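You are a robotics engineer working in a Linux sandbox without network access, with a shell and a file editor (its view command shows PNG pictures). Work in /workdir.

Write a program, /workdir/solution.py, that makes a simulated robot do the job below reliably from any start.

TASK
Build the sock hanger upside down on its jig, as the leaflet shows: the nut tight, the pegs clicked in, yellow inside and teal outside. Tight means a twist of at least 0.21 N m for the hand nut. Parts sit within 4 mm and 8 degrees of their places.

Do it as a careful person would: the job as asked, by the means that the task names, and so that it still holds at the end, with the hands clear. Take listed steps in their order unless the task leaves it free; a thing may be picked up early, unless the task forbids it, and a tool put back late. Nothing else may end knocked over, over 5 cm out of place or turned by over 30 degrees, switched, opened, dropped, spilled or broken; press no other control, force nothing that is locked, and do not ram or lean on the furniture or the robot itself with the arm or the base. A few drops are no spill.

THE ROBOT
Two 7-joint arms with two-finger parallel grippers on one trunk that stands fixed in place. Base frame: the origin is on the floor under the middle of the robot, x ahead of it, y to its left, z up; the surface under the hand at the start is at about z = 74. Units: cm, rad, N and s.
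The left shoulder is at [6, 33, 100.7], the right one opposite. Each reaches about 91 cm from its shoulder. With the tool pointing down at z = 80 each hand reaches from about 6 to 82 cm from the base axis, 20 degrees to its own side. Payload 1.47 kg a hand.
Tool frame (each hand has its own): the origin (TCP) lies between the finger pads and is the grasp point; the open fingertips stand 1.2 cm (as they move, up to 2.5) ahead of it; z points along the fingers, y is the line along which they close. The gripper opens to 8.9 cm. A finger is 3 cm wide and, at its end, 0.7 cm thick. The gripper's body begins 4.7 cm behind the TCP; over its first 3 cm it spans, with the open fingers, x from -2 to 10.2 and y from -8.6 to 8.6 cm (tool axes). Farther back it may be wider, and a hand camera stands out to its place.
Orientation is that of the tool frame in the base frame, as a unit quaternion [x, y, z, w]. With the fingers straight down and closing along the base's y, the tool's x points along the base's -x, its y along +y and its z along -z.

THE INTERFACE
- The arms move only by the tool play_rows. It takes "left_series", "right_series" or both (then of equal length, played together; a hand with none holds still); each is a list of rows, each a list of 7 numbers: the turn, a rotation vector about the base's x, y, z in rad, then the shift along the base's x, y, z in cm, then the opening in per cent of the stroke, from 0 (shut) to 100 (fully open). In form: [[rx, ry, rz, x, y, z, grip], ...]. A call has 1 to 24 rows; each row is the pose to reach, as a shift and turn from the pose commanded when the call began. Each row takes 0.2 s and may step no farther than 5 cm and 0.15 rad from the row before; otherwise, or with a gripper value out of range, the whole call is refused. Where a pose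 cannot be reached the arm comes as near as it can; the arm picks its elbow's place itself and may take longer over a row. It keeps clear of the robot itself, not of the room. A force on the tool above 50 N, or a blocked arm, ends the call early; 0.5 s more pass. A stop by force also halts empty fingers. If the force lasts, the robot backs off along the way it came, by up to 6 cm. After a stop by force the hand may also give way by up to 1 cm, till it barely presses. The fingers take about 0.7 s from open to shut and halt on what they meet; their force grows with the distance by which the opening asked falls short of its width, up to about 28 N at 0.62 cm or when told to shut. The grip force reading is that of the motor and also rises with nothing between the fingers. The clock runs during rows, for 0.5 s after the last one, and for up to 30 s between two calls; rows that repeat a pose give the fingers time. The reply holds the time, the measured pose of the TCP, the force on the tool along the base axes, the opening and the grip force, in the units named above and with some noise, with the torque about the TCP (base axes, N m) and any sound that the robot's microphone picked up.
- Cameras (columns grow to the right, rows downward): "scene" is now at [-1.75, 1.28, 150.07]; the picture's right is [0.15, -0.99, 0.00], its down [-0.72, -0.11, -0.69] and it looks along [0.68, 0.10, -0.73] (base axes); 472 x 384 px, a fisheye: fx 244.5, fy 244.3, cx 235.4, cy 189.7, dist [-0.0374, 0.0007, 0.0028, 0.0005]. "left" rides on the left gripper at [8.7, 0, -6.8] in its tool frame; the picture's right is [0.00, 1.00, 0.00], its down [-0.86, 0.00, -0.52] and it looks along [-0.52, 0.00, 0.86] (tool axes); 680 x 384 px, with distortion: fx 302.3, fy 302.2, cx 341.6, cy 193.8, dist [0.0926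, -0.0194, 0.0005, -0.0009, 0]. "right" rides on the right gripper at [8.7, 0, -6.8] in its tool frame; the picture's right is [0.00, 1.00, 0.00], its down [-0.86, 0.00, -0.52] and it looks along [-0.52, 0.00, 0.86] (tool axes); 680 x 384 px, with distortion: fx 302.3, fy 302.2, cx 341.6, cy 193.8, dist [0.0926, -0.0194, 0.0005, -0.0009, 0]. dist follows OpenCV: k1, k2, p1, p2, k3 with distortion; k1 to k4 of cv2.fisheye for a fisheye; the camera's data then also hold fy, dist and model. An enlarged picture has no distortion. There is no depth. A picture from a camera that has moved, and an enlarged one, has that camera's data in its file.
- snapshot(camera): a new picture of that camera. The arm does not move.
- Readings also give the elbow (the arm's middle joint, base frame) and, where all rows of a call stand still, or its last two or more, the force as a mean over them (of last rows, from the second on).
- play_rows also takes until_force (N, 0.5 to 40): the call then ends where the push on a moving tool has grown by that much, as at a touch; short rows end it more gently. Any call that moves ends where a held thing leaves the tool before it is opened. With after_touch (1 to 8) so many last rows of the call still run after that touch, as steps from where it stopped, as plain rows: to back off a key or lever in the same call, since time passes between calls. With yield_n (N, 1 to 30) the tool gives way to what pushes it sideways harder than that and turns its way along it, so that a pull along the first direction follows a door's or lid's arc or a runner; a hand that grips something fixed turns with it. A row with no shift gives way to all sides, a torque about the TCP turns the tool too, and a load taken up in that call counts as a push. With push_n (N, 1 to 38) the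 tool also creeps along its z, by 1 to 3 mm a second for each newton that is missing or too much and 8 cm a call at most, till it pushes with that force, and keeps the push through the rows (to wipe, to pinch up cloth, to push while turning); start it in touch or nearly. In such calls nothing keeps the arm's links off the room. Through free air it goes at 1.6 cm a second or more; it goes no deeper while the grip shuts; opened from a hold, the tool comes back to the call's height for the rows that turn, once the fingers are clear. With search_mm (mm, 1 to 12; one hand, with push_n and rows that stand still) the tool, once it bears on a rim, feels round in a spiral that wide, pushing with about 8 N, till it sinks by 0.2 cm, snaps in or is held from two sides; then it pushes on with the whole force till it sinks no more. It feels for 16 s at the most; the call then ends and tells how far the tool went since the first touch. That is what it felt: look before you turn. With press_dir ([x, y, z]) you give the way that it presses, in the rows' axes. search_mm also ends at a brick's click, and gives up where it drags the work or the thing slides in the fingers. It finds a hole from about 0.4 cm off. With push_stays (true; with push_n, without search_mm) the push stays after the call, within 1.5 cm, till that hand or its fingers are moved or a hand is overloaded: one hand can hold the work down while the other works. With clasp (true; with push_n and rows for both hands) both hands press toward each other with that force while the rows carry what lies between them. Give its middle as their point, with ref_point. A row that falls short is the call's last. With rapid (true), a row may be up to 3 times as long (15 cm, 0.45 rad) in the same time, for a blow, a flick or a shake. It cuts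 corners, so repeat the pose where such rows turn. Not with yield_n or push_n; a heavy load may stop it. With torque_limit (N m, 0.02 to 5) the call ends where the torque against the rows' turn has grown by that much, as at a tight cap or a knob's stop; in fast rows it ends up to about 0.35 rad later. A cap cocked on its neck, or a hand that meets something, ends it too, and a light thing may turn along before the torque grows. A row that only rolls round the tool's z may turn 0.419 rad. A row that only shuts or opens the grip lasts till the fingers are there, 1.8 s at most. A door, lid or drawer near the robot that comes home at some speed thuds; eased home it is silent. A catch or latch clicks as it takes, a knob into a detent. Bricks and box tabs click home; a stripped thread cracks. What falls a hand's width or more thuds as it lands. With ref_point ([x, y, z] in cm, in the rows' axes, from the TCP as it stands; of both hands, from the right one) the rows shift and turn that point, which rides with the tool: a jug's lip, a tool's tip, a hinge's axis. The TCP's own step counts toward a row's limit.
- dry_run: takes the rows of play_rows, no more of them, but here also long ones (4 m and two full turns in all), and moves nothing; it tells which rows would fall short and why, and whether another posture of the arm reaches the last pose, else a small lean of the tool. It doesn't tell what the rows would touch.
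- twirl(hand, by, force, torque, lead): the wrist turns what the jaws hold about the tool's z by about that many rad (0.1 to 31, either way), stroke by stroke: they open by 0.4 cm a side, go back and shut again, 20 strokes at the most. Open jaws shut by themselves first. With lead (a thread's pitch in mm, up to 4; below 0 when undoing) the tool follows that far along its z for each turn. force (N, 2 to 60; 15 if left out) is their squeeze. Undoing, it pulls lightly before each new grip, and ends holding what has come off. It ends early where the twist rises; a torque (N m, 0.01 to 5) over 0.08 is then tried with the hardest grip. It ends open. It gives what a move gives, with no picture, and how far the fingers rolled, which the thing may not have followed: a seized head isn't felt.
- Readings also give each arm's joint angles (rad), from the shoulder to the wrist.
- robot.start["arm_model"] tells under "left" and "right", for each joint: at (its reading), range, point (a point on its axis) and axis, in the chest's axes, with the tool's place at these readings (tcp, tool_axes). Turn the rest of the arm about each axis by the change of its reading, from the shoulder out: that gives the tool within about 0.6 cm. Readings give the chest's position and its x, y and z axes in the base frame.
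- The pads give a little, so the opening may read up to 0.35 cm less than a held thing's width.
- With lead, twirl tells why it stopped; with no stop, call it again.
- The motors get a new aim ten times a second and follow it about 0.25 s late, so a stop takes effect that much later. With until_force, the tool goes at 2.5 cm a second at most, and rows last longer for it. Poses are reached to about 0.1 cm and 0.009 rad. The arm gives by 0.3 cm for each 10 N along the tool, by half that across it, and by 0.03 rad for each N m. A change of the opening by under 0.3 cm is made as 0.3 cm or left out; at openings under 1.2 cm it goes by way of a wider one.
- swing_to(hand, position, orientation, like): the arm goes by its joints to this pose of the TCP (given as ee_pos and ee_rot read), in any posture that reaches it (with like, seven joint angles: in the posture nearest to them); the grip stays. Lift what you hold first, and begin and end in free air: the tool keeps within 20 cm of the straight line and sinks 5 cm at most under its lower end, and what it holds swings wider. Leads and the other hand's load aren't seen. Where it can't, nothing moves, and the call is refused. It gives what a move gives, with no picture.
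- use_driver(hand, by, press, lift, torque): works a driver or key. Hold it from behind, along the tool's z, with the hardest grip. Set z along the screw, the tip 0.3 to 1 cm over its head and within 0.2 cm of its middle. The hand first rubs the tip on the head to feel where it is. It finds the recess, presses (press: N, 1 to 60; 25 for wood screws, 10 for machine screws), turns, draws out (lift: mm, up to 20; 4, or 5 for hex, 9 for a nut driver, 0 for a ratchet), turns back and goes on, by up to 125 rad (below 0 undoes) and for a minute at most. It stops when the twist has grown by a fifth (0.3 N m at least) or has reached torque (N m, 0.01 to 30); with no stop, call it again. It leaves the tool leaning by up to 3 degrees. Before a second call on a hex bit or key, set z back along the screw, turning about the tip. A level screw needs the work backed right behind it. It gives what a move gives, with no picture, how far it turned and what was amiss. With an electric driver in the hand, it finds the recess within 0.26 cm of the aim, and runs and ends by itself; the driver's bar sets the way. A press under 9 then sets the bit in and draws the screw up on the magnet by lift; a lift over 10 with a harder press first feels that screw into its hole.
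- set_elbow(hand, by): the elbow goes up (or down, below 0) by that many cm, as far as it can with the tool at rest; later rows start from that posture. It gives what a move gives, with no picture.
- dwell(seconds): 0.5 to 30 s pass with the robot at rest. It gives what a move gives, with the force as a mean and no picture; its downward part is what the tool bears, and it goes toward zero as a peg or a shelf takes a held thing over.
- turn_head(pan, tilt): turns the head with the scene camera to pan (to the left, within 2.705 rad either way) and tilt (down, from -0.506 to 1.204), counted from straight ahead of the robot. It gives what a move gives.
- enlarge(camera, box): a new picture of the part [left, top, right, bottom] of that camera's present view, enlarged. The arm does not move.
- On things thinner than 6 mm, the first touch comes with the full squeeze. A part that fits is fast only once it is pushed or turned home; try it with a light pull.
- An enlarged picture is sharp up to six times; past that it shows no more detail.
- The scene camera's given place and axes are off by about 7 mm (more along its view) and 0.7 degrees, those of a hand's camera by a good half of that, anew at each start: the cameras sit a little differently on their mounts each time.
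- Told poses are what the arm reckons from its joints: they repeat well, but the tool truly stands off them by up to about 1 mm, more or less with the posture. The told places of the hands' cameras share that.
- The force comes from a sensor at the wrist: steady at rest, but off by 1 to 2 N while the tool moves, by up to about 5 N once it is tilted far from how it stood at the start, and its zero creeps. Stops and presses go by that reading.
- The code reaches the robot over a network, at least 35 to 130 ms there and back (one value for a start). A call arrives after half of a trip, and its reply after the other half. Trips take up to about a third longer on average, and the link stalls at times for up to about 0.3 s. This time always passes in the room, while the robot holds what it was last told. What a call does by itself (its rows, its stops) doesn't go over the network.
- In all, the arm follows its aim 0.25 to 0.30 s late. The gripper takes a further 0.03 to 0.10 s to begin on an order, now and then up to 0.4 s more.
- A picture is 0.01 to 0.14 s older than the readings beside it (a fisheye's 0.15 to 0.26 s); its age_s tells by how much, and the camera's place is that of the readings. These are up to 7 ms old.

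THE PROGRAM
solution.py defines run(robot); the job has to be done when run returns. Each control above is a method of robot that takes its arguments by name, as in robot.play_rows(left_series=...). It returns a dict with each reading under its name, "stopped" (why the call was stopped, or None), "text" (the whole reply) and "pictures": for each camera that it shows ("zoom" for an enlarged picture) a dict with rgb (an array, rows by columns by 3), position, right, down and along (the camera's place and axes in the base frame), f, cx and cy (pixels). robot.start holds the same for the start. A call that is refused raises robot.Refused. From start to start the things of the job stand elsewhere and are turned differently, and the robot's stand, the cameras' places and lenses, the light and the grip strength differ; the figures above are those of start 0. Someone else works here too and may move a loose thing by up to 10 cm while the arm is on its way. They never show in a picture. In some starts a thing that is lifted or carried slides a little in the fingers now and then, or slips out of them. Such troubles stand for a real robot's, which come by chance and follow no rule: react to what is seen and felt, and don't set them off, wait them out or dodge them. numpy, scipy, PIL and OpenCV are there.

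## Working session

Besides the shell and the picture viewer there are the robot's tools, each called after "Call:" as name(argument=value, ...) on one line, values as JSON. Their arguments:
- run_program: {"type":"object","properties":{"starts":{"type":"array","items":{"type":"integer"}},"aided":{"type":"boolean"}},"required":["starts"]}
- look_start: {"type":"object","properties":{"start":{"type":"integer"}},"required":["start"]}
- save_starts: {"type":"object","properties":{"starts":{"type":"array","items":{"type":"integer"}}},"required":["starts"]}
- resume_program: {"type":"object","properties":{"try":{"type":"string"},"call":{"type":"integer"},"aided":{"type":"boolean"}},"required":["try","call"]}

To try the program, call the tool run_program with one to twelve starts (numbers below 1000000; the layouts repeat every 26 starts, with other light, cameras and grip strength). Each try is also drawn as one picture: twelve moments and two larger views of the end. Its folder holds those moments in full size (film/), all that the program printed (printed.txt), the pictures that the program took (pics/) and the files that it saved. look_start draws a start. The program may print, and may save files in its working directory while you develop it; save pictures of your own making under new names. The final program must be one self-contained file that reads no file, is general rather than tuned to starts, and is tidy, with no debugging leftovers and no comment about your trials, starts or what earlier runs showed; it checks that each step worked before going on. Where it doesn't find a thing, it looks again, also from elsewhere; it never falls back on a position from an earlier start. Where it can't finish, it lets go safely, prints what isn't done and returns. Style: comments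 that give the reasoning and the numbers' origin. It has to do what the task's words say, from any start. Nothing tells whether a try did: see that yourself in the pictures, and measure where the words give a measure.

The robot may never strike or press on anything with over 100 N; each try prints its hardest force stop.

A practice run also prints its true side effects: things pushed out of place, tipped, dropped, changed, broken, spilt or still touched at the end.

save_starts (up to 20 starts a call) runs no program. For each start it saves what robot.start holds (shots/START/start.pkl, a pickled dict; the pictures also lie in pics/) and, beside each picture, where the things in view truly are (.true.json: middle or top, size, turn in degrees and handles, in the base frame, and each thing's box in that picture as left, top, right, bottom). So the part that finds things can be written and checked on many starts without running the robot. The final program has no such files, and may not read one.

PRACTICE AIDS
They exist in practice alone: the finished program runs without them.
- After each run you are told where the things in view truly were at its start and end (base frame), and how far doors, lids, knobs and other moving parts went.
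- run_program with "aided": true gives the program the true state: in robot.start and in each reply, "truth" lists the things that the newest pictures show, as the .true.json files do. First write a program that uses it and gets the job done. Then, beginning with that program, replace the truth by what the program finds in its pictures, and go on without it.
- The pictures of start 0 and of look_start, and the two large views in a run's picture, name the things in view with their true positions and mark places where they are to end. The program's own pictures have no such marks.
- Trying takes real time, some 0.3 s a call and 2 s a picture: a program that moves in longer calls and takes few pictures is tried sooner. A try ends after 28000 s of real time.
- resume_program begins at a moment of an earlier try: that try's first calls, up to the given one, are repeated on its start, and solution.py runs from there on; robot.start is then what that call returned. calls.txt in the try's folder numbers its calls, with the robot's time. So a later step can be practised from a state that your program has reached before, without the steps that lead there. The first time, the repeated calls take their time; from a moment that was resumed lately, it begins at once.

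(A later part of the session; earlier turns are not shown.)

```bash
cd /workdir && cat src/c_hand.py src/d_parts.py
```

```text
# ---------------------------------------------------------------- what the hand must keep clear of
class Box:
    def __init__(self, pose, low, high):
        self.pose = pose @ shift(*np.add(low, high) / 2)
        self.half = np.subtract(high, low) / 2
        self.middle, self.size = self.pose[:3, 3], np.linalg.norm(self.half)

    def gap(self, points):
        over = abs((points - self.middle) @ self.pose[:3, :3]) - self.half
        return np.linalg.norm(np.maximum(over, 0), axis=-1) + np.minimum(over.max(-1), 0)


class Easel(Box):
    """The leaflet: a box with its front cut back along the printed face."""

    def __init__(self, pose):
        super().__init__(pose, (0, -LEAFLET_WIDTH / 2, 0), (LEAFLET_DEPTH, LEAFLET_WIDTH / 2, LEAFLET_HEIGHT))
        self.foot, self.normal = pose[:3, 3], pose[:3, :3] @ unit(np.array([-LEAFLET_HEIGHT, 0, LEAFLET_SETBACK]))

    def gap(self, points):
        """It topples at a touch and its place is known less well than the jig's, so it counts 0.5 cm larger."""
        return np.maximum(super().gap(points), (points - self.foot) @ self.normal) - 0.5


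class Drum:
    """An upright cylinder."""

    def __init__(self, centre, radius, low, high):
        self.middle, self.half = np.array([centre[0], centre[1], (low + high) / 2]), np.array([radius, (high - low) / 2])
        self.size = np.linalg.norm(self.half)

    def gap(self, points):
        local = points - self.middle
        over = np.stack([np.hypot(local[..., 0], local[..., 1]), abs(local[..., 2])], -1) - self.half
        return np.linalg.norm(np.maximum(over, 0), axis=-1) + np.minimum(over.max(-1), 0)


def clearance(points, solids):
    """For each point, the gap to the nearest solid, or to the table, which fingertips may come 0.15 cm nearer to."""
    gap = np.minimum(points[..., 2] - TABLE + 0.15, 5.0)
    low, high = points.reshape(-1, 3).min(0), points.reshape(-1, 3).max(0)
    for solid in solids:
        if np.linalg.norm(solid.middle - np.clip(solid.middle, low, high)) < solid.size + 5.0:
            close = ((points - solid.middle) ** 2).sum(-1) < (solid.size + 5.0) ** 2
            gap[close] = np.minimum(gap[close], solid.gap(points[close]))
    return gap


def tip_ahead(opening):
    """How far the fingertips stand ahead of the TCP: they swing on links 5.47 cm long, farthest out at 1.8 cm open."""
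    return 2.52 - 5.47 + np.sqrt(5.47 ** 2 - (opening / 2 - 0.9) ** 2)


@functools.lru_cache(maxsize=None)
def hand_points(opening):
    """Points on the hand's skin in the tool frame, from its side views, and the gap that each has to keep."""
    side, tip = opening / 2, tip_ahead(opening)
    knuckle, elbow = (side + 1.75, tip - 4.6), (5.3 + 0.38 * opening, -4.1 - 0.035 * opening ** 2)
    finger = np.vstack([grid(np.linspace(-1.5, 1.5, 5), [side + 0.1, side + 0.78], [tip, tip - 1, tip - 2.5, tip - 4]),
                        grid([-0.9, 0, 0.9], [side + 1.35], [tip - 1, tip - 2.2, tip - 3.4])])
    link = np.vstack([line((x, *start), (x, *end)) for x in (-0.9, 0.9)
                      for start, end in ((knuckle, elbow), (elbow, (5.1, -9.0)))])
    body = [grid([-half, 0, half] if z > -5 else [-half, half], np.linspace(-5.15, 5.15, 8), [z])
            for z, half in ((-4.7, 2.1), (-6.2, 2.3), (-8, 2.6), (-10, 2.9), (-12.5, 3.3), (-15.5, 3.75))]
    body += [grid([-1.5, 0, 1.5], [-5.15, 5.15], [-6.2, -8, -10, -12.5, -15.5]),
             grid([-5.5, -4.3], [-1.6, 0, 1.6], [-8, -10, -12])]                       # the box on the hand's back
    body += [line((start[0], y, start[1]), (end[0], y, end[1]), 1.3) for y in (-1.3, 0, 1.3)
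             for start, end in (((7.3, -7.4), (9.5, -6.2)), ((9.5, -6.2), (11, -8.8)), ((3.6, -11.5), (7.3, -8.8)))]  # camera
    body += [radius * spokes(12) + [0, 0, z] for radius, z in ((5.4, -17), (6, -21), (7, -25), (7, -30))]   # wrist
    parts = [finger, finger * [1, -1, 1], link, link * [1, -1, 1], np.vstack(body)]
    return np.vstack(parts), np.concatenate([np.full(len(part), gap) for part, gap in zip(parts, (0.22, 0.22, 0.35, 0.35, 0.45))])


def finger_pieces(opening):
    """What the hand's camera sees of the fingers, as convex pieces in the tool frame, a little enlarged."""
    side, tip = opening / 2, tip_ahead(opening)
    pieces = [grid([-1.55, 1.55], [side - 0.08, side + 0.85], [tip + 0.1, tip - 5.0]),
              grid([-1.1, 1.1], [side, side + 1.45], [tip - 0.8, tip - 5.0]),
              np.vstack([grid([-1.2, 1.2], [side + 0.3, side + 2.4], [tip - 3.4]), grid([-1.2, 1.2], [side + 1.5, 5.9 + 0.38 * opening], [-5.5])])]
    return pieces + [piece * [1, -1, 1] for piece in pieces]


def room_for(poses, opening, solids):
    """For each tool pose, by how much the hand keeps more than its gaps."""
    points, gaps = hand_points(round(opening, 1))
    return (clearance(carry(poses, points), solids) - gaps).min(-1)


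# ---------------------------------------------------------------- a hand
class Hand:
    def __init__(self, robot, side):
        self.robot, self.side = robot, side
        self.sign = 1 if side == 'left' else -1
        self.shoulder = np.add(robot.start['chest position'], robot.start['arm_model'][side]['point'][1])
        self.mount, self.parked = CAMERA_MOUNT, False
        self.take_up(None)
        self.note(robot.start)
        self.opening = self.width                    # as asked for; width is as read

    def note(self, reply):
        self.reply = reply
        self.pose = shift(*reply[self.side + '_ee_pos'])
        self.pose[:3, :3] = Rotation.from_quat(reply[self.side + '_ee_rot']).as_matrix()
        self.width = reply[self.side + '_grip_width']
        self.joints = np.array(reply[self.side + '_joint angles'])
        self.force = np.array(reply.get(self.side + '_mean force', reply[self.side + '_contact_force']), float)
        return reply

    def take_up(self, kind, held=None, span=0.0):
        """Notes what the fingers hold: its kind, its pose in the tool frame and its width between them."""
        self.kind, self.held, self.span = kind, held, span
        self.load = carry(held, kind.skin) if kind else np.zeros((0, 3))

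    # ---- reach
    def posture(self, poses):
        """For each tool pose, the span from the shoulder to the wrist, and the spin from where the last joint ends.

        That joint cannot turn the camera past the forearm; the elbow leans outward, which moves that place by about 0.4 rad.
        """
        axis = poses[..., :3, 2]
        back = self.shoulder - (poses[..., :3, 3] - WRIST_TO_TCP * axis)
        along = (back * axis).sum(-1)
        across = back - along[..., None] * axis
        spin = np.arctan2((np.cross(poses[..., :3, 0], unit(across)) * axis).sum(-1), (poses[..., :3, 0] * unit(across)).sum(-1))
        return np.hypot(np.linalg.norm(across, axis=-1) - WRIST_OFFSET, along), (spin + 0.4 * self.sign) % (2 * np.pi)

    def slack(self, poses):
        """For each tool pose, the cm that the arm has to spare with its elbow up; below zero it is out of reach."""
        span, spin = self.posture(poses)
        return np.minimum(np.minimum(UPPER_ARM + FOREARM - span, span - 15.0), 30 * (np.pi - 0.55 - abs(spin - np.pi)))

    def effort(self, start, end):
        """A cost for the time that it takes from poses to poses."""
        return 0.01 * np.linalg.norm(end[..., :3, 3] - start[..., :3, 3], axis=-1) + 0.12 * abs(self.posture(end)[1] - self.posture(start)[1])

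    def coordinates(self, pose):
        """Range, bearing and height from the shoulder, the tool's lean, and its spin counted so as to keep off the wedge."""
        x, y = pose[:2, 3] - self.shoulder[:2]
        bearing = np.arctan2(y, x)
        normal = np.cross(-UP, pose[:3, 2])
        lean = unit(normal) * np.arccos(np.clip(-pose[2, 2], -1, 1))
        spin = heading(turn(*-lean) @ pose @ FINGERS_DOWN) - bearing
        return np.array([np.hypot(x, y), bearing, pose[2, 3], *lean[:2], (spin + 0.4 * self.sign) % (2 * np.pi) - 0.4 * self.sign])

    def pose_at(self, coordinates):
        reach, bearing, z, lean_x, lean_y, spin = coordinates
        place = shift(*(self.shoulder[:2] + reach * np.array([np.cos(bearing), np.sin(bearing)])), z)
        return place @ turn(lean_x, lean_y) @ turn(z=spin + bearing) @ FINGERS_DOWN

    # ---- moves
    def rows(self, poses):
        return [[*map(float, turn_between(self.pose, pose)), *map(float, pose[:3, 3] - self.pose[:3, 3]),
                 float(np.clip(100 * self.opening / STROKE, 0, 100))] for pose in poses]

    def play(self, poses, **options):
        """Plays poses as rows, twenty to a call so that no call turns by half a turn; ends at the first stop."""
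        for first in range(0, len(poses), 20):
            self.note(self.robot.play_rows(**{self.side + '_series': self.rows(poses[first:first + 20])}, **options))
            if self.reply['stopped']:
                break
        return self.reply['stopped']

    def move(self, goal, step=2.0, rest=0, **options):
        """Goes in a straight line, step cm to a row."""
        twist, way = turn_between(self.pose, goal), goal[:3, 3] - self.pose[:3, 3]
        count = int(max(1, np.ceil(np.linalg.norm(way) / step), np.ceil(np.linalg.norm(twist) / 0.12)))
        poses = []
        for part in np.arange(1, count + 1) / count:
            poses.append(turn(*twist * part) @ self.pose)
            poses[-1][:3, 3] = self.pose[:3, 3] + way * part
        return self.play(poses + [goal] * rest, **options)

    def feel(self, goal, force, step=0.5):
        """Goes slowly, and stops where it meets something."""
        return self.move(goal, step, until_force=force)

    def grip(self, opening):
        self.opening = opening
        return self.play([self.pose] * 2)

    def holds(self, width):
        """The pads give, so the opening may read 0.35 cm under a held thing's width."""
        return self.opening == 0 and width - 0.45 < self.width < width + 0.35

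    def route(self, goal, solids):
        """The lowest way to a pose that the arm reaches and that keeps 1.5 cm more than the hand's gaps, else the best."""
        start, end = self.coordinates(self.pose), self.coordinates(goal)
        points, gaps = hand_points(round(max(self.opening, self.width), 1))
        points, gaps = np.vstack([points, self.load]), np.r_[gaps, np.zeros(len(self.load))]
        best = (-np.inf, None)
        for rise, draw in sorted(grid([0, 3, 6, 10, 14, 19, 25], [0, 3, 7, 12, 18]).tolist(), key=sum):
            corners = [start, start.copy(), end.copy(), end]
            for corner in corners[1:3]:
                corner[0] = min(corner[0], max(start[0], end[0], 55.0) - draw)
                corner[2] = max(corner[2], min(start[2], end[2]) + rise)
            poses = []
            for a, b in zip(corners, corners[1:]):
                length = np.hypot(np.hypot(b[0] - a[0], max(a[0], b[0]) * (b[1] - a[1])), b[2] - a[2])
                angle = np.linalg.norm([b[3] - a[3], b[4] - a[4], b[5] - a[5] + b[1] - a[1]])
                count = int(np.ceil(max(length / 4.0, angle / 0.125) - 0.01))
                poses += [self.pose_at(a + (b - a) * k / (2 * count)) for k in range(1, 2 * count + 1)]
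            poses = np.array([self.pose] + poses)
            room, slack = (clearance(carry(poses, points), solids) - gaps).min(1), self.slack(poses)
            # Near its two ends the way need only be as free as those are.
            ends = [np.linalg.norm(poses[:, :3, 3] - poses[k, :3, 3], axis=1) for k in (0, -1)]
            need = np.minimum(1.5, np.minimum(room[0] + 0.1 * ends[0], room[-1] + 0.1 * ends[1]) - 0.05)
            merit = min((room - need).min(), slack.min() - min(0.5, slack[0], slack[-1]) + 0.1)
            if merit >= 0:
                return list(poses[2::2])
            if (room >= np.minimum(need, 0.2)).all() and merit > best[0]:
                best = merit, list(poses[2::2])
        if best[0] < -1.5:
            raise Trouble('no free way')
        return best[1]

    def travel(self, goal, solids):
        """The repeated last row lets the arm come to rest before a picture is taken."""
        stopped = self.play(self.route(goal, solids) + [goal])
        if not stopped and not near(self.pose, goal, 0.3, 0.03):
            stopped = self.move(goal, rest=1)
        if stopped or distance(self.pose, goal) > 0.6:
            raise Trouble(stopped or 'out of reach')

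    # ---- pictures
    def look(self):
        return View(self.robot.snapshot(camera=self.side)['pictures'][self.side], self.pose, self.mount, self.width)

    def zoom(self, points):
        """An enlarged picture of these points; past six times it would show no more."""
        lens = View(self.robot.start['pictures'][self.side])
        pixels = lens.project(points, self.pose @ self.mount)
        size = np.array(lens.rgb.shape[1::-1])
        low, high = np.clip(pixels.min(0), 0, size), np.clip(pixels.max(0), 0, size)
        half = np.maximum((high - low) / 2, size / 12)
        middle = np.clip((low + high) / 2, half, size - half)
        box = [int(value) for value in np.r_[middle - half, middle + half]]
        return View(self.robot.enlarge(camera=self.side, box=box)['pictures']['zoom'], self.pose, self.mount, self.width)


# ---------------------------------------------------------------- the loose parts
def barrel(radius, low, high, count=24):
    return np.vstack([radius * spokes(count) + z * UP for z in (low, high)])


def rounded_box(low, high, cut):
    corners, middle = grid(*zip(low, high)), np.add(low, high) / 2
    return np.vstack([corners - cut * np.sign(corners - middle) * (1 - axis) for axis in np.eye(3)])


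def prism(*corners):
    """A piece of a peg, from its outline in x and z."""
    return np.array([(x, y, z) for x, z in corners for y in (-PEG_THICK / 2, PEG_THICK / 2)])


class Kind:
    """A part's shape and looks.

    pieces are convex, each given by its corners. Going outward over the part's outline the mix of red, green and blue
    rises. face is points that show its colour from any side. circles are the edges of holes and rings in its upper face. pinches are the ways to take it, each as the
    point between the pads, the line along which they close, the width, how far the tips reach below it, and a cost.
    """

    def __init__(self, name, tint, mix, pieces, face, circles, pinches, spacing=0.2):
        self.name, self.tint, self.mix, self.pieces, self.circles, self.pinches = name, tint, mix, pieces, circles, pinches
        self.face, self.spacing = face, spacing
        self.corners = np.vstack(pieces)
        self.low, self.high = self.corners.min(0), self.corners.max(0)
        self.middle = (self.low + self.high) / 2
        spine = np.eye(3)[np.argmax(self.high - self.low)] * np.max(self.high - self.low) / 2
        self.spine = line(self.middle - 0.9 * spine, self.middle + 0.9 * spine, 0.6)
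        self.skin = np.vstack([self.corners, self.spine])

    def at(self, pose):
        return [carry(pose, piece) for piece in self.pieces]

    def outline(self, view, pose):
        eye = carry(inverse(pose), [view.eye])[0]
        axes = pose[:3, :3].T @ view.pose[:3, :3]
        points, along, inner = [], [], []
        for piece in self.pieces:
            local = (piece - eye) @ axes
            hull = piece[cv2.convexHull((local[:, :2] / np.maximum(local[:, 2:], 0.1)).astype(np.float32), returnPoints=False)[:, 0]]
            sides = np.roll(hull, -1, 0) - hull
            reach = np.r_[0, np.cumsum(np.linalg.norm(sides, axis=1))]
            marks = np.arange(self.spacing / 2, reach[-1], self.spacing)
            which = np.searchsorted(reach, marks) - 1
            along.append(unit(sides[which]))
            points.append(hull[which] + along[-1] * (marks - reach[which])[:, None])
            inner.append(points[-1] - piece.mean(0))
        points, along, inner = np.vstack(points), np.vstack(along), np.vstack(inner)
        outward = unit(np.cross(along, points - eye))
        outward *= np.sign((outward * inner).sum(1))[:, None]
        beyond = points + outward * 2.5 * np.linalg.norm(points - eye, axis=1)[:, None] / view.focal[0]
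        return Edge(points, along, outward, self.mix).only(view.read(view.cover(self.at(pose)), carry(pose, beyond)) < 0.5)

    def edges(self, view, pose):
        facing = unit(view.eye - carry(pose, [self.middle])[0]) @ pose[:3, 2] > 0.3
        return [self.outline(view, pose)] + (self.circles if facing else [])

    def resting(self, point, turned, level):
        """The pose, turned so, with its middle over the point and its lowest corner on the level."""
        pose = turned @ shift(*-self.middle)
        return shift(point[0], point[1], level - carry(pose, self.corners)[:, 2].min()) @ pose


X, Y = np.eye(3)[:2]
RINGS = {'yellow': Edge.circle((SOCKET['yellow'], 0, 0), RING_RADIUS, (0, 0, 1), 24),
         'teal': Edge.circle((SOCKET['teal'], 0, 0), RING_RADIUS, (1, 0, 0), 24)}
# A bar is best held just outside the hub's ribs: near the hole, so that a push on the pin has little leverage on the grip.
BAR = Kind('bar', None, (-0.7, 0, -0.7), [rounded_box((BAR_FROM, -BAR_WIDTH / 2, -BAR_HEIGHT), (BAR_TO, BAR_WIDTH / 2, 0), 0.12)],
           line(X, 11 * X), [Edge.circle((0, 0, 0), PIN_HOLE_RADIUS, (1, 0, 0), 24), *RINGS.values()],
           [((x, 0, -BAR_HEIGHT / 2), axis, width, 0.4, 0.12 * abs(x - 4.5))
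            for x in np.arange(0.5, 13) for axis, width in ((Y, BAR_WIDTH), (UP, BAR_HEIGHT))], spacing=0.5)
DISC = Kind('disc', 'blue', (0.7, 0, -0.7),
            [barrel(DISC_RADIUS, -DISC_HEIGHT, DISC_PLATE - DISC_HEIGHT, 48), barrel(BOSS_RADIUS, -DISC_HEIGHT, 0)],
            barrel(3.6, -1.3, -1.2, 12), [Edge.circle((0, 0, 0), DISC_BORE, (0, 0, 1), 24)],
            [((0, 0, -0.7), axis, 2 * BOSS_RADIUS, 0.3, 0) for axis in spokes(24)[:12]], spacing=0.4)
NUT = Kind('nut', 'red', (-0.7, 0.7, 0), [barrel(NUT_RADIUS, -NUT_HEIGHT, 0)],
           barrel(1.1, -0.7, 0, 12), [Edge.circle((0, 0, 0), NUT_BORE, (1, 0, 0), 24)],
           [((0, 0, -NUT_HEIGHT / 2), axis, 2 * NUT_RADIUS, 0.4, 0) for axis in spokes(24)[:12]])
# Plug, collar, rod, the two levers, and the jaws with their nearly parallel waist.
PEG_PIECES = [barrel(0.275, 0, PEG_PLUG, 12), barrel(0.55, PEG_PLUG, 1.3, 16), barrel(0.18, 1.3, 4.4, 8),
              *[prism((side * 0.92, 1.78), (side * 0.7, 1.75), (side * 0.28, 4.45), (side * 0.61, 4.45)) for side in (-1, 1)],
              prism((-0.61, 4.4), (-0.57, 6.0), (-0.3, PEG_HEIGHT), (0.3, PEG_HEIGHT), (0.57, 6.0), (0.61, 4.4))]
PEG_PINCHES = [((0, 0, 5.6), Y, PEG_THICK, 1.0, 0), ((0, 0, 4.9), Y, PEG_THICK, 1.0, 1.5), ((0, 0, 5.6), X, 1.2, 1.0, 6)]
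PEGS = {tint: Kind(tint + ' peg', tint, mix, PEG_PIECES, line(2.2 * UP, 6.8 * UP, 0.3), [], PEG_PINCHES)
        for tint, mix in (('yellow', (-0.4, 0, 1)), ('teal', (1, -0.6, 0)))}


class Part:
    """A part and where it is; range is how far the camera was that saw it there."""

    def __init__(self, kind, pose, range=0.0):
        self.kind, self.pose, self.range = kind, pose, range

    @property
    def middle(self):
        return carry(self.pose, [self.kind.middle])[0]

    @property
    def upright(self):
        return self.pose[2, 2] > 0.9

    def pieces(self):
        return self.kind.at(self.pose)

    def solids(self):
        if self.kind in (DISC, NUT) and self.upright:
            return [Drum(piece.mean(0), np.ptp(piece[:, 0]) / 2, piece[:, 2].min(), piece[:, 2].max()) for piece in self.pieces()]
        return [Box(self.pose, self.kind.low, self.kind.high)]
```

```bash
cd /workdir && cat src/e_jig.py src/f_spot.py src/g_bench.py
```

```text
# ---------------------------------------------------------------- finding the jig and the leaflet
def ring_mean(image, inner, outer):
    """The mean of an image over a ring round each cell; radii in cells."""
    reach = np.linalg.norm(sheet((0, 0, 0), outer, 1), axis=-1)
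    kernel = ((reach >= inner) & (reach <= outer)).astype(np.float32)
    return cv2.filter2D(image, -1, kernel / kernel.sum(), borderType=cv2.BORDER_CONSTANT)


def spot_hub(view):
    """The hub is the blue spot with wood all round it; the disc and the leaflet's drawings have none."""
    cell, points = 0.5, sheet((55, 0, JIG_TOP + 0.5), 70, 0.5)
    blue, wood = (view.plan(view.tint(name), points)[0] for name in ('blue', 'wood'))
    score = ring_mean(blue, 0, HUB_RADIUS / cell) * ring_mean(wood, 6.5 / cell, 14 / cell)
    if score.max() < 0.35:
        return None
    return np.r_[points.reshape(-1, 3)[score.argmax(), :2], JIG_TOP]


def leaflet_face(across, up):
    """Points of the leaflet's printed face, across from its middle and up its slope."""
    slope = unit(np.array([LEAFLET_SETBACK, 0, LEAFLET_HEIGHT]))
    return np.asarray(across)[..., None] * [0, 1, 0] + np.asarray(up)[..., None] * slope


def leaflet_edges(view, pose):
    """Its foot and the lower part of its sides, where the green table lies behind them."""
    half, mix = LEAFLET_WIDTH / 2, (-2.0, 1.6, 0)
    return [Edge.straight(leaflet_face(-half, 0), leaflet_face(half, 0), leaflet_face(0, -1), mix, 0.5)] + [
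        Edge.straight(leaflet_face(side * half, 1), leaflet_face(side * half, 14), (0, side, 0), mix, 0.4) for side in (-1, 1)]


def spot_leaflet(view, hub):
    """Tries places behind the jig for the one with table all round the face's lower half and none on it."""
    half = LEAFLET_WIDTH / 2
    table = np.where(view.cover([hub + JIG_RADIUS * 1.05 * spokes(24)]) > 0, 0.5, view.tint('table'))

    def border(offset):
        sides = [leaflet_face(np.full(8, side * (half + offset)), np.linspace(1.5, 12, 8)) for side in (-1, 1)]
        return np.vstack([leaflet_face(np.linspace(1 - half, half - 1, 22), np.full(22, -offset))] + sides)

    best = np.array([hub[0] + 22, hub[1], 0.0])
    for step, counts in ((1.5, (12, 14, 10)), (0.5, (4, 4, 4))):
        trials = best + grid(*[np.arange(-count, count + 1) for count in counts]) * [step, step, step / 25]
        poses = np.tile(shift(z=TABLE), (len(trials), 1, 1))
        poses[:, :2, 3], poses[:, :3, :3] = trials[:, :2], Rotation.from_rotvec(trials[:, 2:] * UP).as_matrix()
        score = sum(np.sign(offset) * view.read(table, carry(poses, border(offset * step))).mean(1) for offset in (-2, -0.7, 0.7, 2)) / 2
        best = trials[score.argmax()]
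    return poses[score.argmax()] if score.max() > 0.15 else None


HUB_RIM = Edge.circle((0, 0, 0), HUB_RADIUS, (1, 0, 0), 72)
JIG_RIM = Edge.circle((0, 0, 0), JIG_RADIUS, (-3, 3, 0), 160)


def calibrate(views, centre):
    """How a camera truly sits on its hand, and the hub's centre, from pictures of the two rims taken at different spins."""
    values = np.zeros(8)
    for span in (2.0, 0.8, 0.3, 0.12):
        seen = []
        for view in views:
            view.pose = view.tool @ CAMERA_MOUNT @ nudge(values)
            seen += [(view, *edge.find(view, shift(*centre) @ shift(*values[6:]), span)) for edge in (HUB_RIM, JIG_RIM)]

        def misses(values):
            mount, middle = CAMERA_MOUNT @ nudge(values), centre + [*values[6:], 0]
            return np.concatenate([((view.project(points + middle, view.tool @ mount) - found) * normals).sum(1) * scale
                                   for view, points, found, normals, scale in seen])

        # The mounts are said to be off by about 0.4 cm and 0.4 degrees.
        values = solve(misses, values, [0.3, 0.3, 0.5, 0.007, 0.007, 0.007, 2, 2], span / 4)
    if (abs(misses(values)) < 0.1).sum() < 60 * len(views):
        raise Trouble('the rims of the hub and the jig are not where they seemed')
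    for view in views:
        view.pose = view.tool @ CAMERA_MOUNT @ nudge(values)
    return CAMERA_MOUNT @ nudge(values), centre + [*values[6:], 0]


def hub_heading(views, centre):
    """The heading of one of the six pins: pins and ribs are the only places where the blue plate is not plain."""
    marks = np.vstack([grid([3.8, 4.0, 4.2, 4.4], [-0.9, -0.7, 0.7, 0.9], [0.3, 0.6, 0.9]),
                       barrel(0.3, 0.4, PIN_HEIGHT - 0.15, 12) + PIN_CIRCLE * X])
    angles = np.arange(720) * np.pi / 360
    score = np.zeros(720)
    for view in views:
        blue = cv2.GaussianBlur(view.logs[2], (0, 0), 0.04 * view.focal[0] / np.linalg.norm(view.eye - centre))
        steep = np.hypot(*np.gradient(blue)) * cv2.erode((view.tint('blue') > 0.5).astype(np.float32), np.ones((7, 7)))
        score += view.read(steep, carry(shift(*centre) @ turns(angles[:, None] * UP), marks)).mean(1)
    return angles[gaussian_filter1d(score.reshape(6, 120).sum(0), 3, mode='wrap').argmax()]


# ---------------------------------------------------------------- finding the loose parts in a picture
def ground(view, level, cell):
    """Points on a level, as far as the picture is sharp enough there."""
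    height = view.eye[2] - level
    ahead = view.pose[:3, 2] * height / max(-view.pose[2, 2], 0.7)
    return sheet([*(view.eye + ahead)[:2], level], min(1.5 * height, 42), cell)


def peaks(score, least, apart):
    """The places of a score's highest values, at least so many cells apart."""
    found = []
    tops = np.argwhere((score >= least) & (score == cv2.dilate(score, np.ones((5, 5)))))
    for cell in sorted(map(tuple, tops), key=lambda cell: -score[cell]):
        if all(np.hypot(cell[0] - other[0], cell[1] - other[1]) > apart for other in found):
            found.append(cell)
    return found


def looks_like(view, kind, pose):
    """Whether the picture has the part's colour, or a bar's ends, rings and hole, where this pose puts them."""
    if kind is BAR:
        ends, marks = (np.ravel(values) for values in bar_marks(view, pose[None]))
        return np.nansum(ends) + np.nansum(marks) > 1.6 and not (marks < 0.1).any() and np.isfinite(marks).any()
    points = carry(pose, kind.face)
    shown = view.shows(points)
    return shown.mean() > 0.25 and view.read(view.tint(kind.tint), points[shown]).mean() > 0.6


def settle(view, kind, pose, span):
    """Fits a part that rests on something level; gives it, or None if it is not there."""
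    middle = carry(pose, [kind.middle])[0]
    spin = 0 if kind in (DISC, NUT) else 0.2
    pose, shares = fit([view], kind.edges, pose, [span, span, 0, 0, 0, spin], (span, span / 2.5, 0.12), shift(*middle))
    return Part(kind, pose, np.linalg.norm(middle - view.eye)) if shares[0] > 0.4 and looks_like(view, kind, pose) else None


def spot_round(view, kind, level):
    """The disc or the nut: a spot of its colour and size, with none of that colour round it."""
    cell, radius = 0.3, kind.high[0]
    points = ground(view, level + (0.4 if kind is DISC else 0.9), cell)
    tint, shown = view.plan(view.tint(kind.tint), points)
    shown = shown.astype(np.float32)
    share = ring_mean(shown, 0, radius / cell)
    score = ring_mean(tint * shown, 0, radius / cell) / np.maximum(share, 0.55) - 2 * ring_mean(tint * shown, radius / cell + 1, radius / cell + 5)
    parts = [settle(view, kind, kind.resting(points[cell], np.eye(4), level), 0.8) for cell in peaks(score, 0.5, 2 * radius / cell)[:2]]
    return [part for part in parts if part]


def whiteness(view):
    return view.logs.min(0)


def ridges(view, level):
    """White strips as long as a bar and darker on both sides all along: their middles and headings, best first."""
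    cell = 0.3
    points = ground(view, level + BAR_HEIGHT / 2, cell)
    white, shown = view.plan(whiteness(view), points)
    size, side, length = white.shape[::-1], round(1.7 / cell), round(11 / cell)
    best, headings = np.zeros(white.shape, np.float32), np.zeros(white.shape)
    for angle in np.arange(36) * np.pi / 36:
        # In the turned plan, a strip with this heading runs down the columns.
        spin = cv2.getRotationMatrix2D(((size[0] - 1) / 2,) * 2, -np.degrees(angle), 1.0)
        seen = cv2.blur(cv2.warpAffine(shown.astype(np.float32), spin, size), (1, 7)) > 0.99
        strip = np.where(seen, cv2.blur(cv2.warpAffine(white, spin, size), (3, 7)), np.nan)
        ridge = strip - np.fmax(np.roll(strip, side, 1), np.roll(strip, -side, 1))
        known = np.isfinite(ridge)
        share = cv2.blur(known.astype(np.float32), (1, length))
        score = cv2.erode(np.where(known, ridge, 9).astype(np.float32), np.ones((length, 1))) * share * (share > 0.55)
        score = cv2.warpAffine(score, spin, size, flags=cv2.INTER_NEAREST | cv2.WARP_INVERSE_MAP)
        headings[score > best] = angle
        best = np.maximum(best, score)
    warm = cv2.blur(view.plan(view.tint('wood') + view.tint('yellow'), points)[0], (15, 15))
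    return [(points[cell], headings[cell]) for cell in peaks(best * (1 - 0.8 * np.minimum(warm, 1)), 0.06, 6)]


def bar_marks(view, poses):
    """For each pose, how plainly a bar's two ends are there, and its two rings and its hole; NaN for what is hidden."""
    red, green, blue = view.logs

    def contrast(channel, here, there):
        here, there = carry(poses, here), carry(poses, there)
        rise = view.read(channel, here).mean(-1) - view.read(channel, there).mean(-1)
        return np.where(view.shows(here).all(-1) & view.shows(there).all(-1), np.clip(rise / 0.3, -0.5, 1), np.nan)

    white, ring = whiteness(view), 0.4 * spokes(8)
    ends = [contrast(white, [(x - out * 0.15, 0, -0.5)], [(x + out * 0.9, 0, -0.7)]) for x, out in ((BAR_FROM, -1), (BAR_TO, 1))]
    marks = [contrast(channel, ring * size + x * X, np.array([x - 1.1, x - 0.9] if x else [0.9, 1.1])[:, None] * X)
             for channel, x, size in ((red - blue, SOCKET['yellow'], 1), (green - red, SOCKET['teal'], 1), (-green, 0, 0.5))]
    return np.array(ends), np.array(marks)


def spot_bars(view, level):
    parts = []
    for point, angle in ridges(view, level)[:12]:
        if clearance(point[None], [solid for part in parts for solid in part.solids()])[0] < 0.5:
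            continue
        trials = grid(np.arange(-5, 5.1, 0.2), [-0.25, 0, 0.25], [-0.04, 0, 0.04], [0, np.pi])
        poses = shift(*point) @ turn(z=angle) @ shifts(trials[:, :3] * [1, 1, 0]) @ turns(trials[:, 2:].sum(1)[:, None] * UP) @ shift(*-BAR.middle)
        score = np.nansum(np.vstack(bar_marks(view, poses)), 0)
        part = settle(view, BAR, poses[score.argmax()], 0.45) if score.max() > 1.8 else None
        parts += [part] if part else []
    return parts


def rack_slots():
    """Each hole of the rack in its frame, with the colour of its peg."""
    return [(shift(i * RACK_PITCH[0], j * RACK_PITCH[1]), 'yellow' if j < 0 else 'teal') for j in (-1.5, -0.5, 0.5, 1.5) for i in (-1, 0, 1)]


def spot_rack(view, slots):
    """The rack's pose at the height of the pegs' tips, from those pegs that are still in it and from its wooden board."""
    cell = 0.3
    points = ground(view, PEG_IN_RACK, cell)
    stands = {}
    for name in PEGS:
        tint = view.tint(name)
        layers = [view.plan(tint, points + z * UP) for z in (2.0, 3.2, 4.4, 5.6, 6.8)]
        stands[name] = cv2.blur(np.mean([layer * shown for layer, shown in layers], 0) ** 2, (3, 3))
    table, shown = view.plan(view.tint('table'), points + (TABLE + RACK_SIZE[2] - PEG_IN_RACK) * UP)
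    table = cv2.blur(np.where(shown, table, 0.5).astype(np.float32), (3, 3))
    board = grid([-1, -0.5, 0, 0.5, 1], [-1, 1], [0]), grid([-1, 1], [-0.6, 0, 0.6], [0])
    terms = [(stands[name], slot[:3, 3], 1.0) for slot, name in slots]
    terms += [(table, point * (np.array(RACK_SIZE) / 2 + offset), 0.1 * np.sign(offset)) for point in np.vstack(board) for offset in (-0.7, 1.5)]
    reach = round(13 / cell)
    likely = sum(stands.values()) > 0.4
    if not likely.any():
        return None
    low, high = np.maximum(np.argwhere(likely).min(0) - reach, 0), np.argwhere(likely).max(0) + reach
    high = np.minimum(high, len(points))
    padded = {id(image): np.pad(image, reach) for image, _, _ in terms}
    best = (-np.inf, None)
    for angle in np.arange(120) * np.pi / 60:
        score = 0
        for image, point, weight in terms:
            row, column = np.round(carry(turn(z=angle), [point])[0, :2] / cell).astype(int) + reach
            score = score + weight * padded[id(image)][low[0] + row:high[0] + row, low[1] + column:high[1] + column]
        if score.max() > best[0]:
            best = score.max(), shift(*points[tuple(low + np.unravel_index(score.argmax(), score.shape))]) @ turn(z=angle)
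    rack = best[1]
    return rack if np.mean([looks_like(view, PEGS[name], rack @ slot) for slot, name in slots]) > 0.8 else None


# ---------------------------------------------------------------- what stands where
# The seats in the hub's frame, in the leaflet's order.
BAR_SEATS = [turn(z=k * np.pi / 3) @ shift(PIN_CIRCLE, 0, BAR_HEIGHT) for k in range(6)]
SEATS = {BAR: BAR_SEATS, DISC: [shift(z=BAR_HEIGHT + DISC_HEIGHT)], NUT: [shift(z=BAR_HEIGHT + DISC_HEIGHT + NUT_HEIGHT)],
         **{kind: [seat @ shift(SOCKET[tint], 0, -PEG_PLUG) for seat in BAR_SEATS] for tint, kind in PEGS.items()}}


class Bench:
    """Everything on the table, as it was last seen."""

    def __init__(self, centre, leaflet):
        self.jig, self.hub, self.leaflet = shift(*centre), shift(*centre), leaflet
        self.rack, self.slots = None, rack_slots()
        self.loose = []
        self.filled = {kind: set() for kind in SEATS}

    def fitted(self, *kinds):
        return [Part(kind, self.hub @ SEATS[kind][k]) for kind in kinds or SEATS for k in sorted(self.filled[kind])]

    def racked(self):
        return [Part(PEGS[tint], self.rack @ slot) for slot, tint in self.slots] if self.rack is not None else []

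    def supply(self, kind):
        return [part for part in self.loose + self.racked() if part.kind is kind]

    def lacking(self, kind):
        return len(SEATS[kind]) - len(self.filled[kind])

    def take(self, part):
        self.loose = [other for other in self.loose if other is not part]
        if self.rack is not None:
            self.slots = [(slot, tint) for slot, tint in self.slots if distance(self.rack @ slot, part.pose) > 1e-6]

    def legs(self):
        return [Box(self.jig, (-JIG_LEG[0], y - JIG_LEG[2], TABLE - JIG_TOP), (JIG_LEG[0], y + JIG_LEG[2], -JIG_THICK))
                for y in (-JIG_LEG[1], JIG_LEG[1])]

    def furniture(self):
        """The jig's plate and legs, the hub with its pins and its stud, the leaflet and the rack's board."""
        centre = self.jig[:3, 3]
        solids = [Drum(centre, JIG_RADIUS, JIG_TOP - JIG_THICK, JIG_TOP - 0.15), Drum(centre, RIB_END, JIG_TOP, JIG_TOP + PIN_HEIGHT),
                  Drum(centre, NUT_BORE, JIG_TOP, JIG_TOP + STUD_HEIGHT), Easel(self.leaflet), *self.legs()]
        if self.rack is not None:
            solids.append(Box(self.rack @ shift(z=TABLE - PEG_IN_RACK), np.multiply(RACK_SIZE, [-0.5, -0.5, 0]), np.multiply(RACK_SIZE, [0.5, 0.5, 1])))
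        return solids

    def solids(self, but=None):
        parts = [part for part in self.loose + self.racked() + self.fitted() if but is None or distance(part.pose, but.pose) > 1e-6]
        return self.furniture() + [solid for part in parts for solid in part.solids()]

    # ---- what hides what
    def hanger_pieces(self, *kinds):
        return [piece for part in self.fitted(*kinds) for piece in part.pieces()]

    def table_view(self, view):
        """The picture without what the jig, the hanger and the leaflet hide of the table."""
        half = LEAFLET_WIDTH / 2 + 0.7
        leaflet = np.vstack([grid([-0.7, LEAFLET_DEPTH], [-half, half], [0]), grid([LEAFLET_SETBACK - 0.7, LEAFLET_DEPTH], [-half, half], [LEAFLET_HEIGHT])])
        legs = [carry(leg.pose, grid(*zip(-leg.half, leg.half))) for leg in self.legs()]
        return view.behind([carry(self.jig, barrel(JIG_RADIUS, -JIG_THICK, 0, 48)), carry(self.leaflet, leaflet), *legs, *self.hanger_pieces()])

    def plate_view(self, view):
        """The picture without what the hub and the hanger hide of the jig's plate."""
        return view.behind([carry(self.hub, barrel(HUB_RADIUS + 0.2, 0, PIN_HEIGHT)), carry(self.hub, barrel(0.7, 0, STUD_HEIGHT)), *self.hanger_pieces()])

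    # ---- keeping track
    def scan(self, view):
        """Checks the known loose parts that this picture should show, forgets those that have gone, and adds new ones."""
        table = self.table_view(view)
        self.scan_rack(table)
        levels = {TABLE: table.behind([piece for part in self.racked() for piece in part.pieces()]), JIG_TOP: self.plate_view(view)}
        for part in list(self.loose):
            seen = levels[JIG_TOP if part.middle[2] > JIG_TOP else TABLE]
            if seen.shows(carry(part.pose, part.kind.face)).mean() > 0.5 and np.linalg.norm(part.middle - view.eye) < max(part.range, 40):
                self.loose.remove(part)
                again = settle(seen, part.kind, part.pose, 0.7)
                self.loose += [again] if again else []
        for kind in (BAR, DISC, NUT):
            for level, seen in levels.items() if self.lacking(kind) else ():
                seen = seen.behind([piece for part in self.supply(kind) for piece in part.pieces()])
                for part in spot_bars(seen, level) if kind is BAR else spot_round(seen, kind, level):
                    self.add(part)

    def add(self, part):
        """Takes up a new sighting if a part can lie there; where there are too many, the oldest sighting is stale."""
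        away = np.linalg.norm((part.middle - self.jig[:3, 3])[:2])
        if away > (JIG_RADIUS if part.middle[2] > JIG_TOP else 62) or clearance(part.middle[None], self.furniture())[0] < 0.2:
            return
        self.loose = [other for other in self.loose if np.linalg.norm(other.middle - part.middle) > 1.5] + [part]
        if len(self.supply(part.kind)) > self.lacking(part.kind):
            self.loose.remove(next(other for other in self.loose if other.kind is part.kind))

    def scan_rack(self, view):
        """Follows the rack by the pegs that are in it, and looks for it anew if they are not where they were."""
        if not self.slots:
            return
        if self.rack is not None:
            plain = [(slot, PEGS[tint]) for slot, tint in self.slots if view.shows(carry(self.rack @ slot, PEGS[tint].face)).mean() > 0.7
                     and np.linalg.norm((self.rack @ slot)[:3, 3] - view.eye) < 45]
            if not plain or self.fit_rack(view, plain):
                return
        rack = spot_rack(view, self.slots)
        if rack is not None:
            self.rack = rack
            self.fit_rack(view, [(slot, PEGS[tint]) for slot, tint in self.slots])

    def fit_rack(self, view, pegs):
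        def edges(view, pose):
            return [kind.outline(view, pose @ slot).moved(slot) for slot, kind in pegs]

        rack, _ = fit([view], edges, self.rack, [0.5, 0.5, 0, 0, 0, 0.04], (0.6, 0.25, 0.12))
        there = np.mean([looks_like(view, kind, rack @ slot) for slot, kind in pegs]) > 0.7
        self.rack = rack if there else self.rack
        return there

    def follow_hub(self, view):
        """Measures the hub anew, by its rim and by the bars on it: it spins at a touch, and has a millimetre of play."""
        bars = [BAR_SEATS[k] for k in self.filled[BAR]]
        rim_view, bar_view = view.behind(self.hanger_pieces()), view.behind(self.hanger_pieces(DISC, NUT, *PEGS.values()))
        if bars:
            angles = np.linspace(-0.5, 0.5, 101)
            poses = self.hub @ turns(angles[:, None] * UP)
            white = [view.read(whiteness(view), carry(poses, np.vstack([carry(seat, line((2.5, y, z), (11, y, z), 0.5)) for seat in bars])))
                     for y, z in ((0, 0), (-1.6, -0.7), (1.6, -0.7))]
            ridge = np.clip(white[0] - np.maximum(white[1], white[2]), 0, 0.4) * (np.minimum(white[1], white[2]) > 0)
            self.hub = poses[gaussian_filter1d(ridge.mean(1) - 0.02 * abs(angles), 1.5).argmax()]

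        def edges(view, pose):
            found = [BAR.outline(view, pose @ seat).moved(seat) for seat in bars]
            found = [edge.only(bar_view.shows(carry(pose, edge.points)) & (np.linalg.norm(edge.points[:, :2], axis=1) > 5)) for edge in found]
            return found + [HUB_RIM.only(rim_view.shows(carry(pose, HUB_RIM.points)))]

        start = self.jig @ turn(z=heading(self.hub))
        self.hub, _ = fit([view], edges, start, [0.1, 0.1, 0, 0, 0, 0.05 if bars else 0], (0.5, 0.2, 0.12))
```

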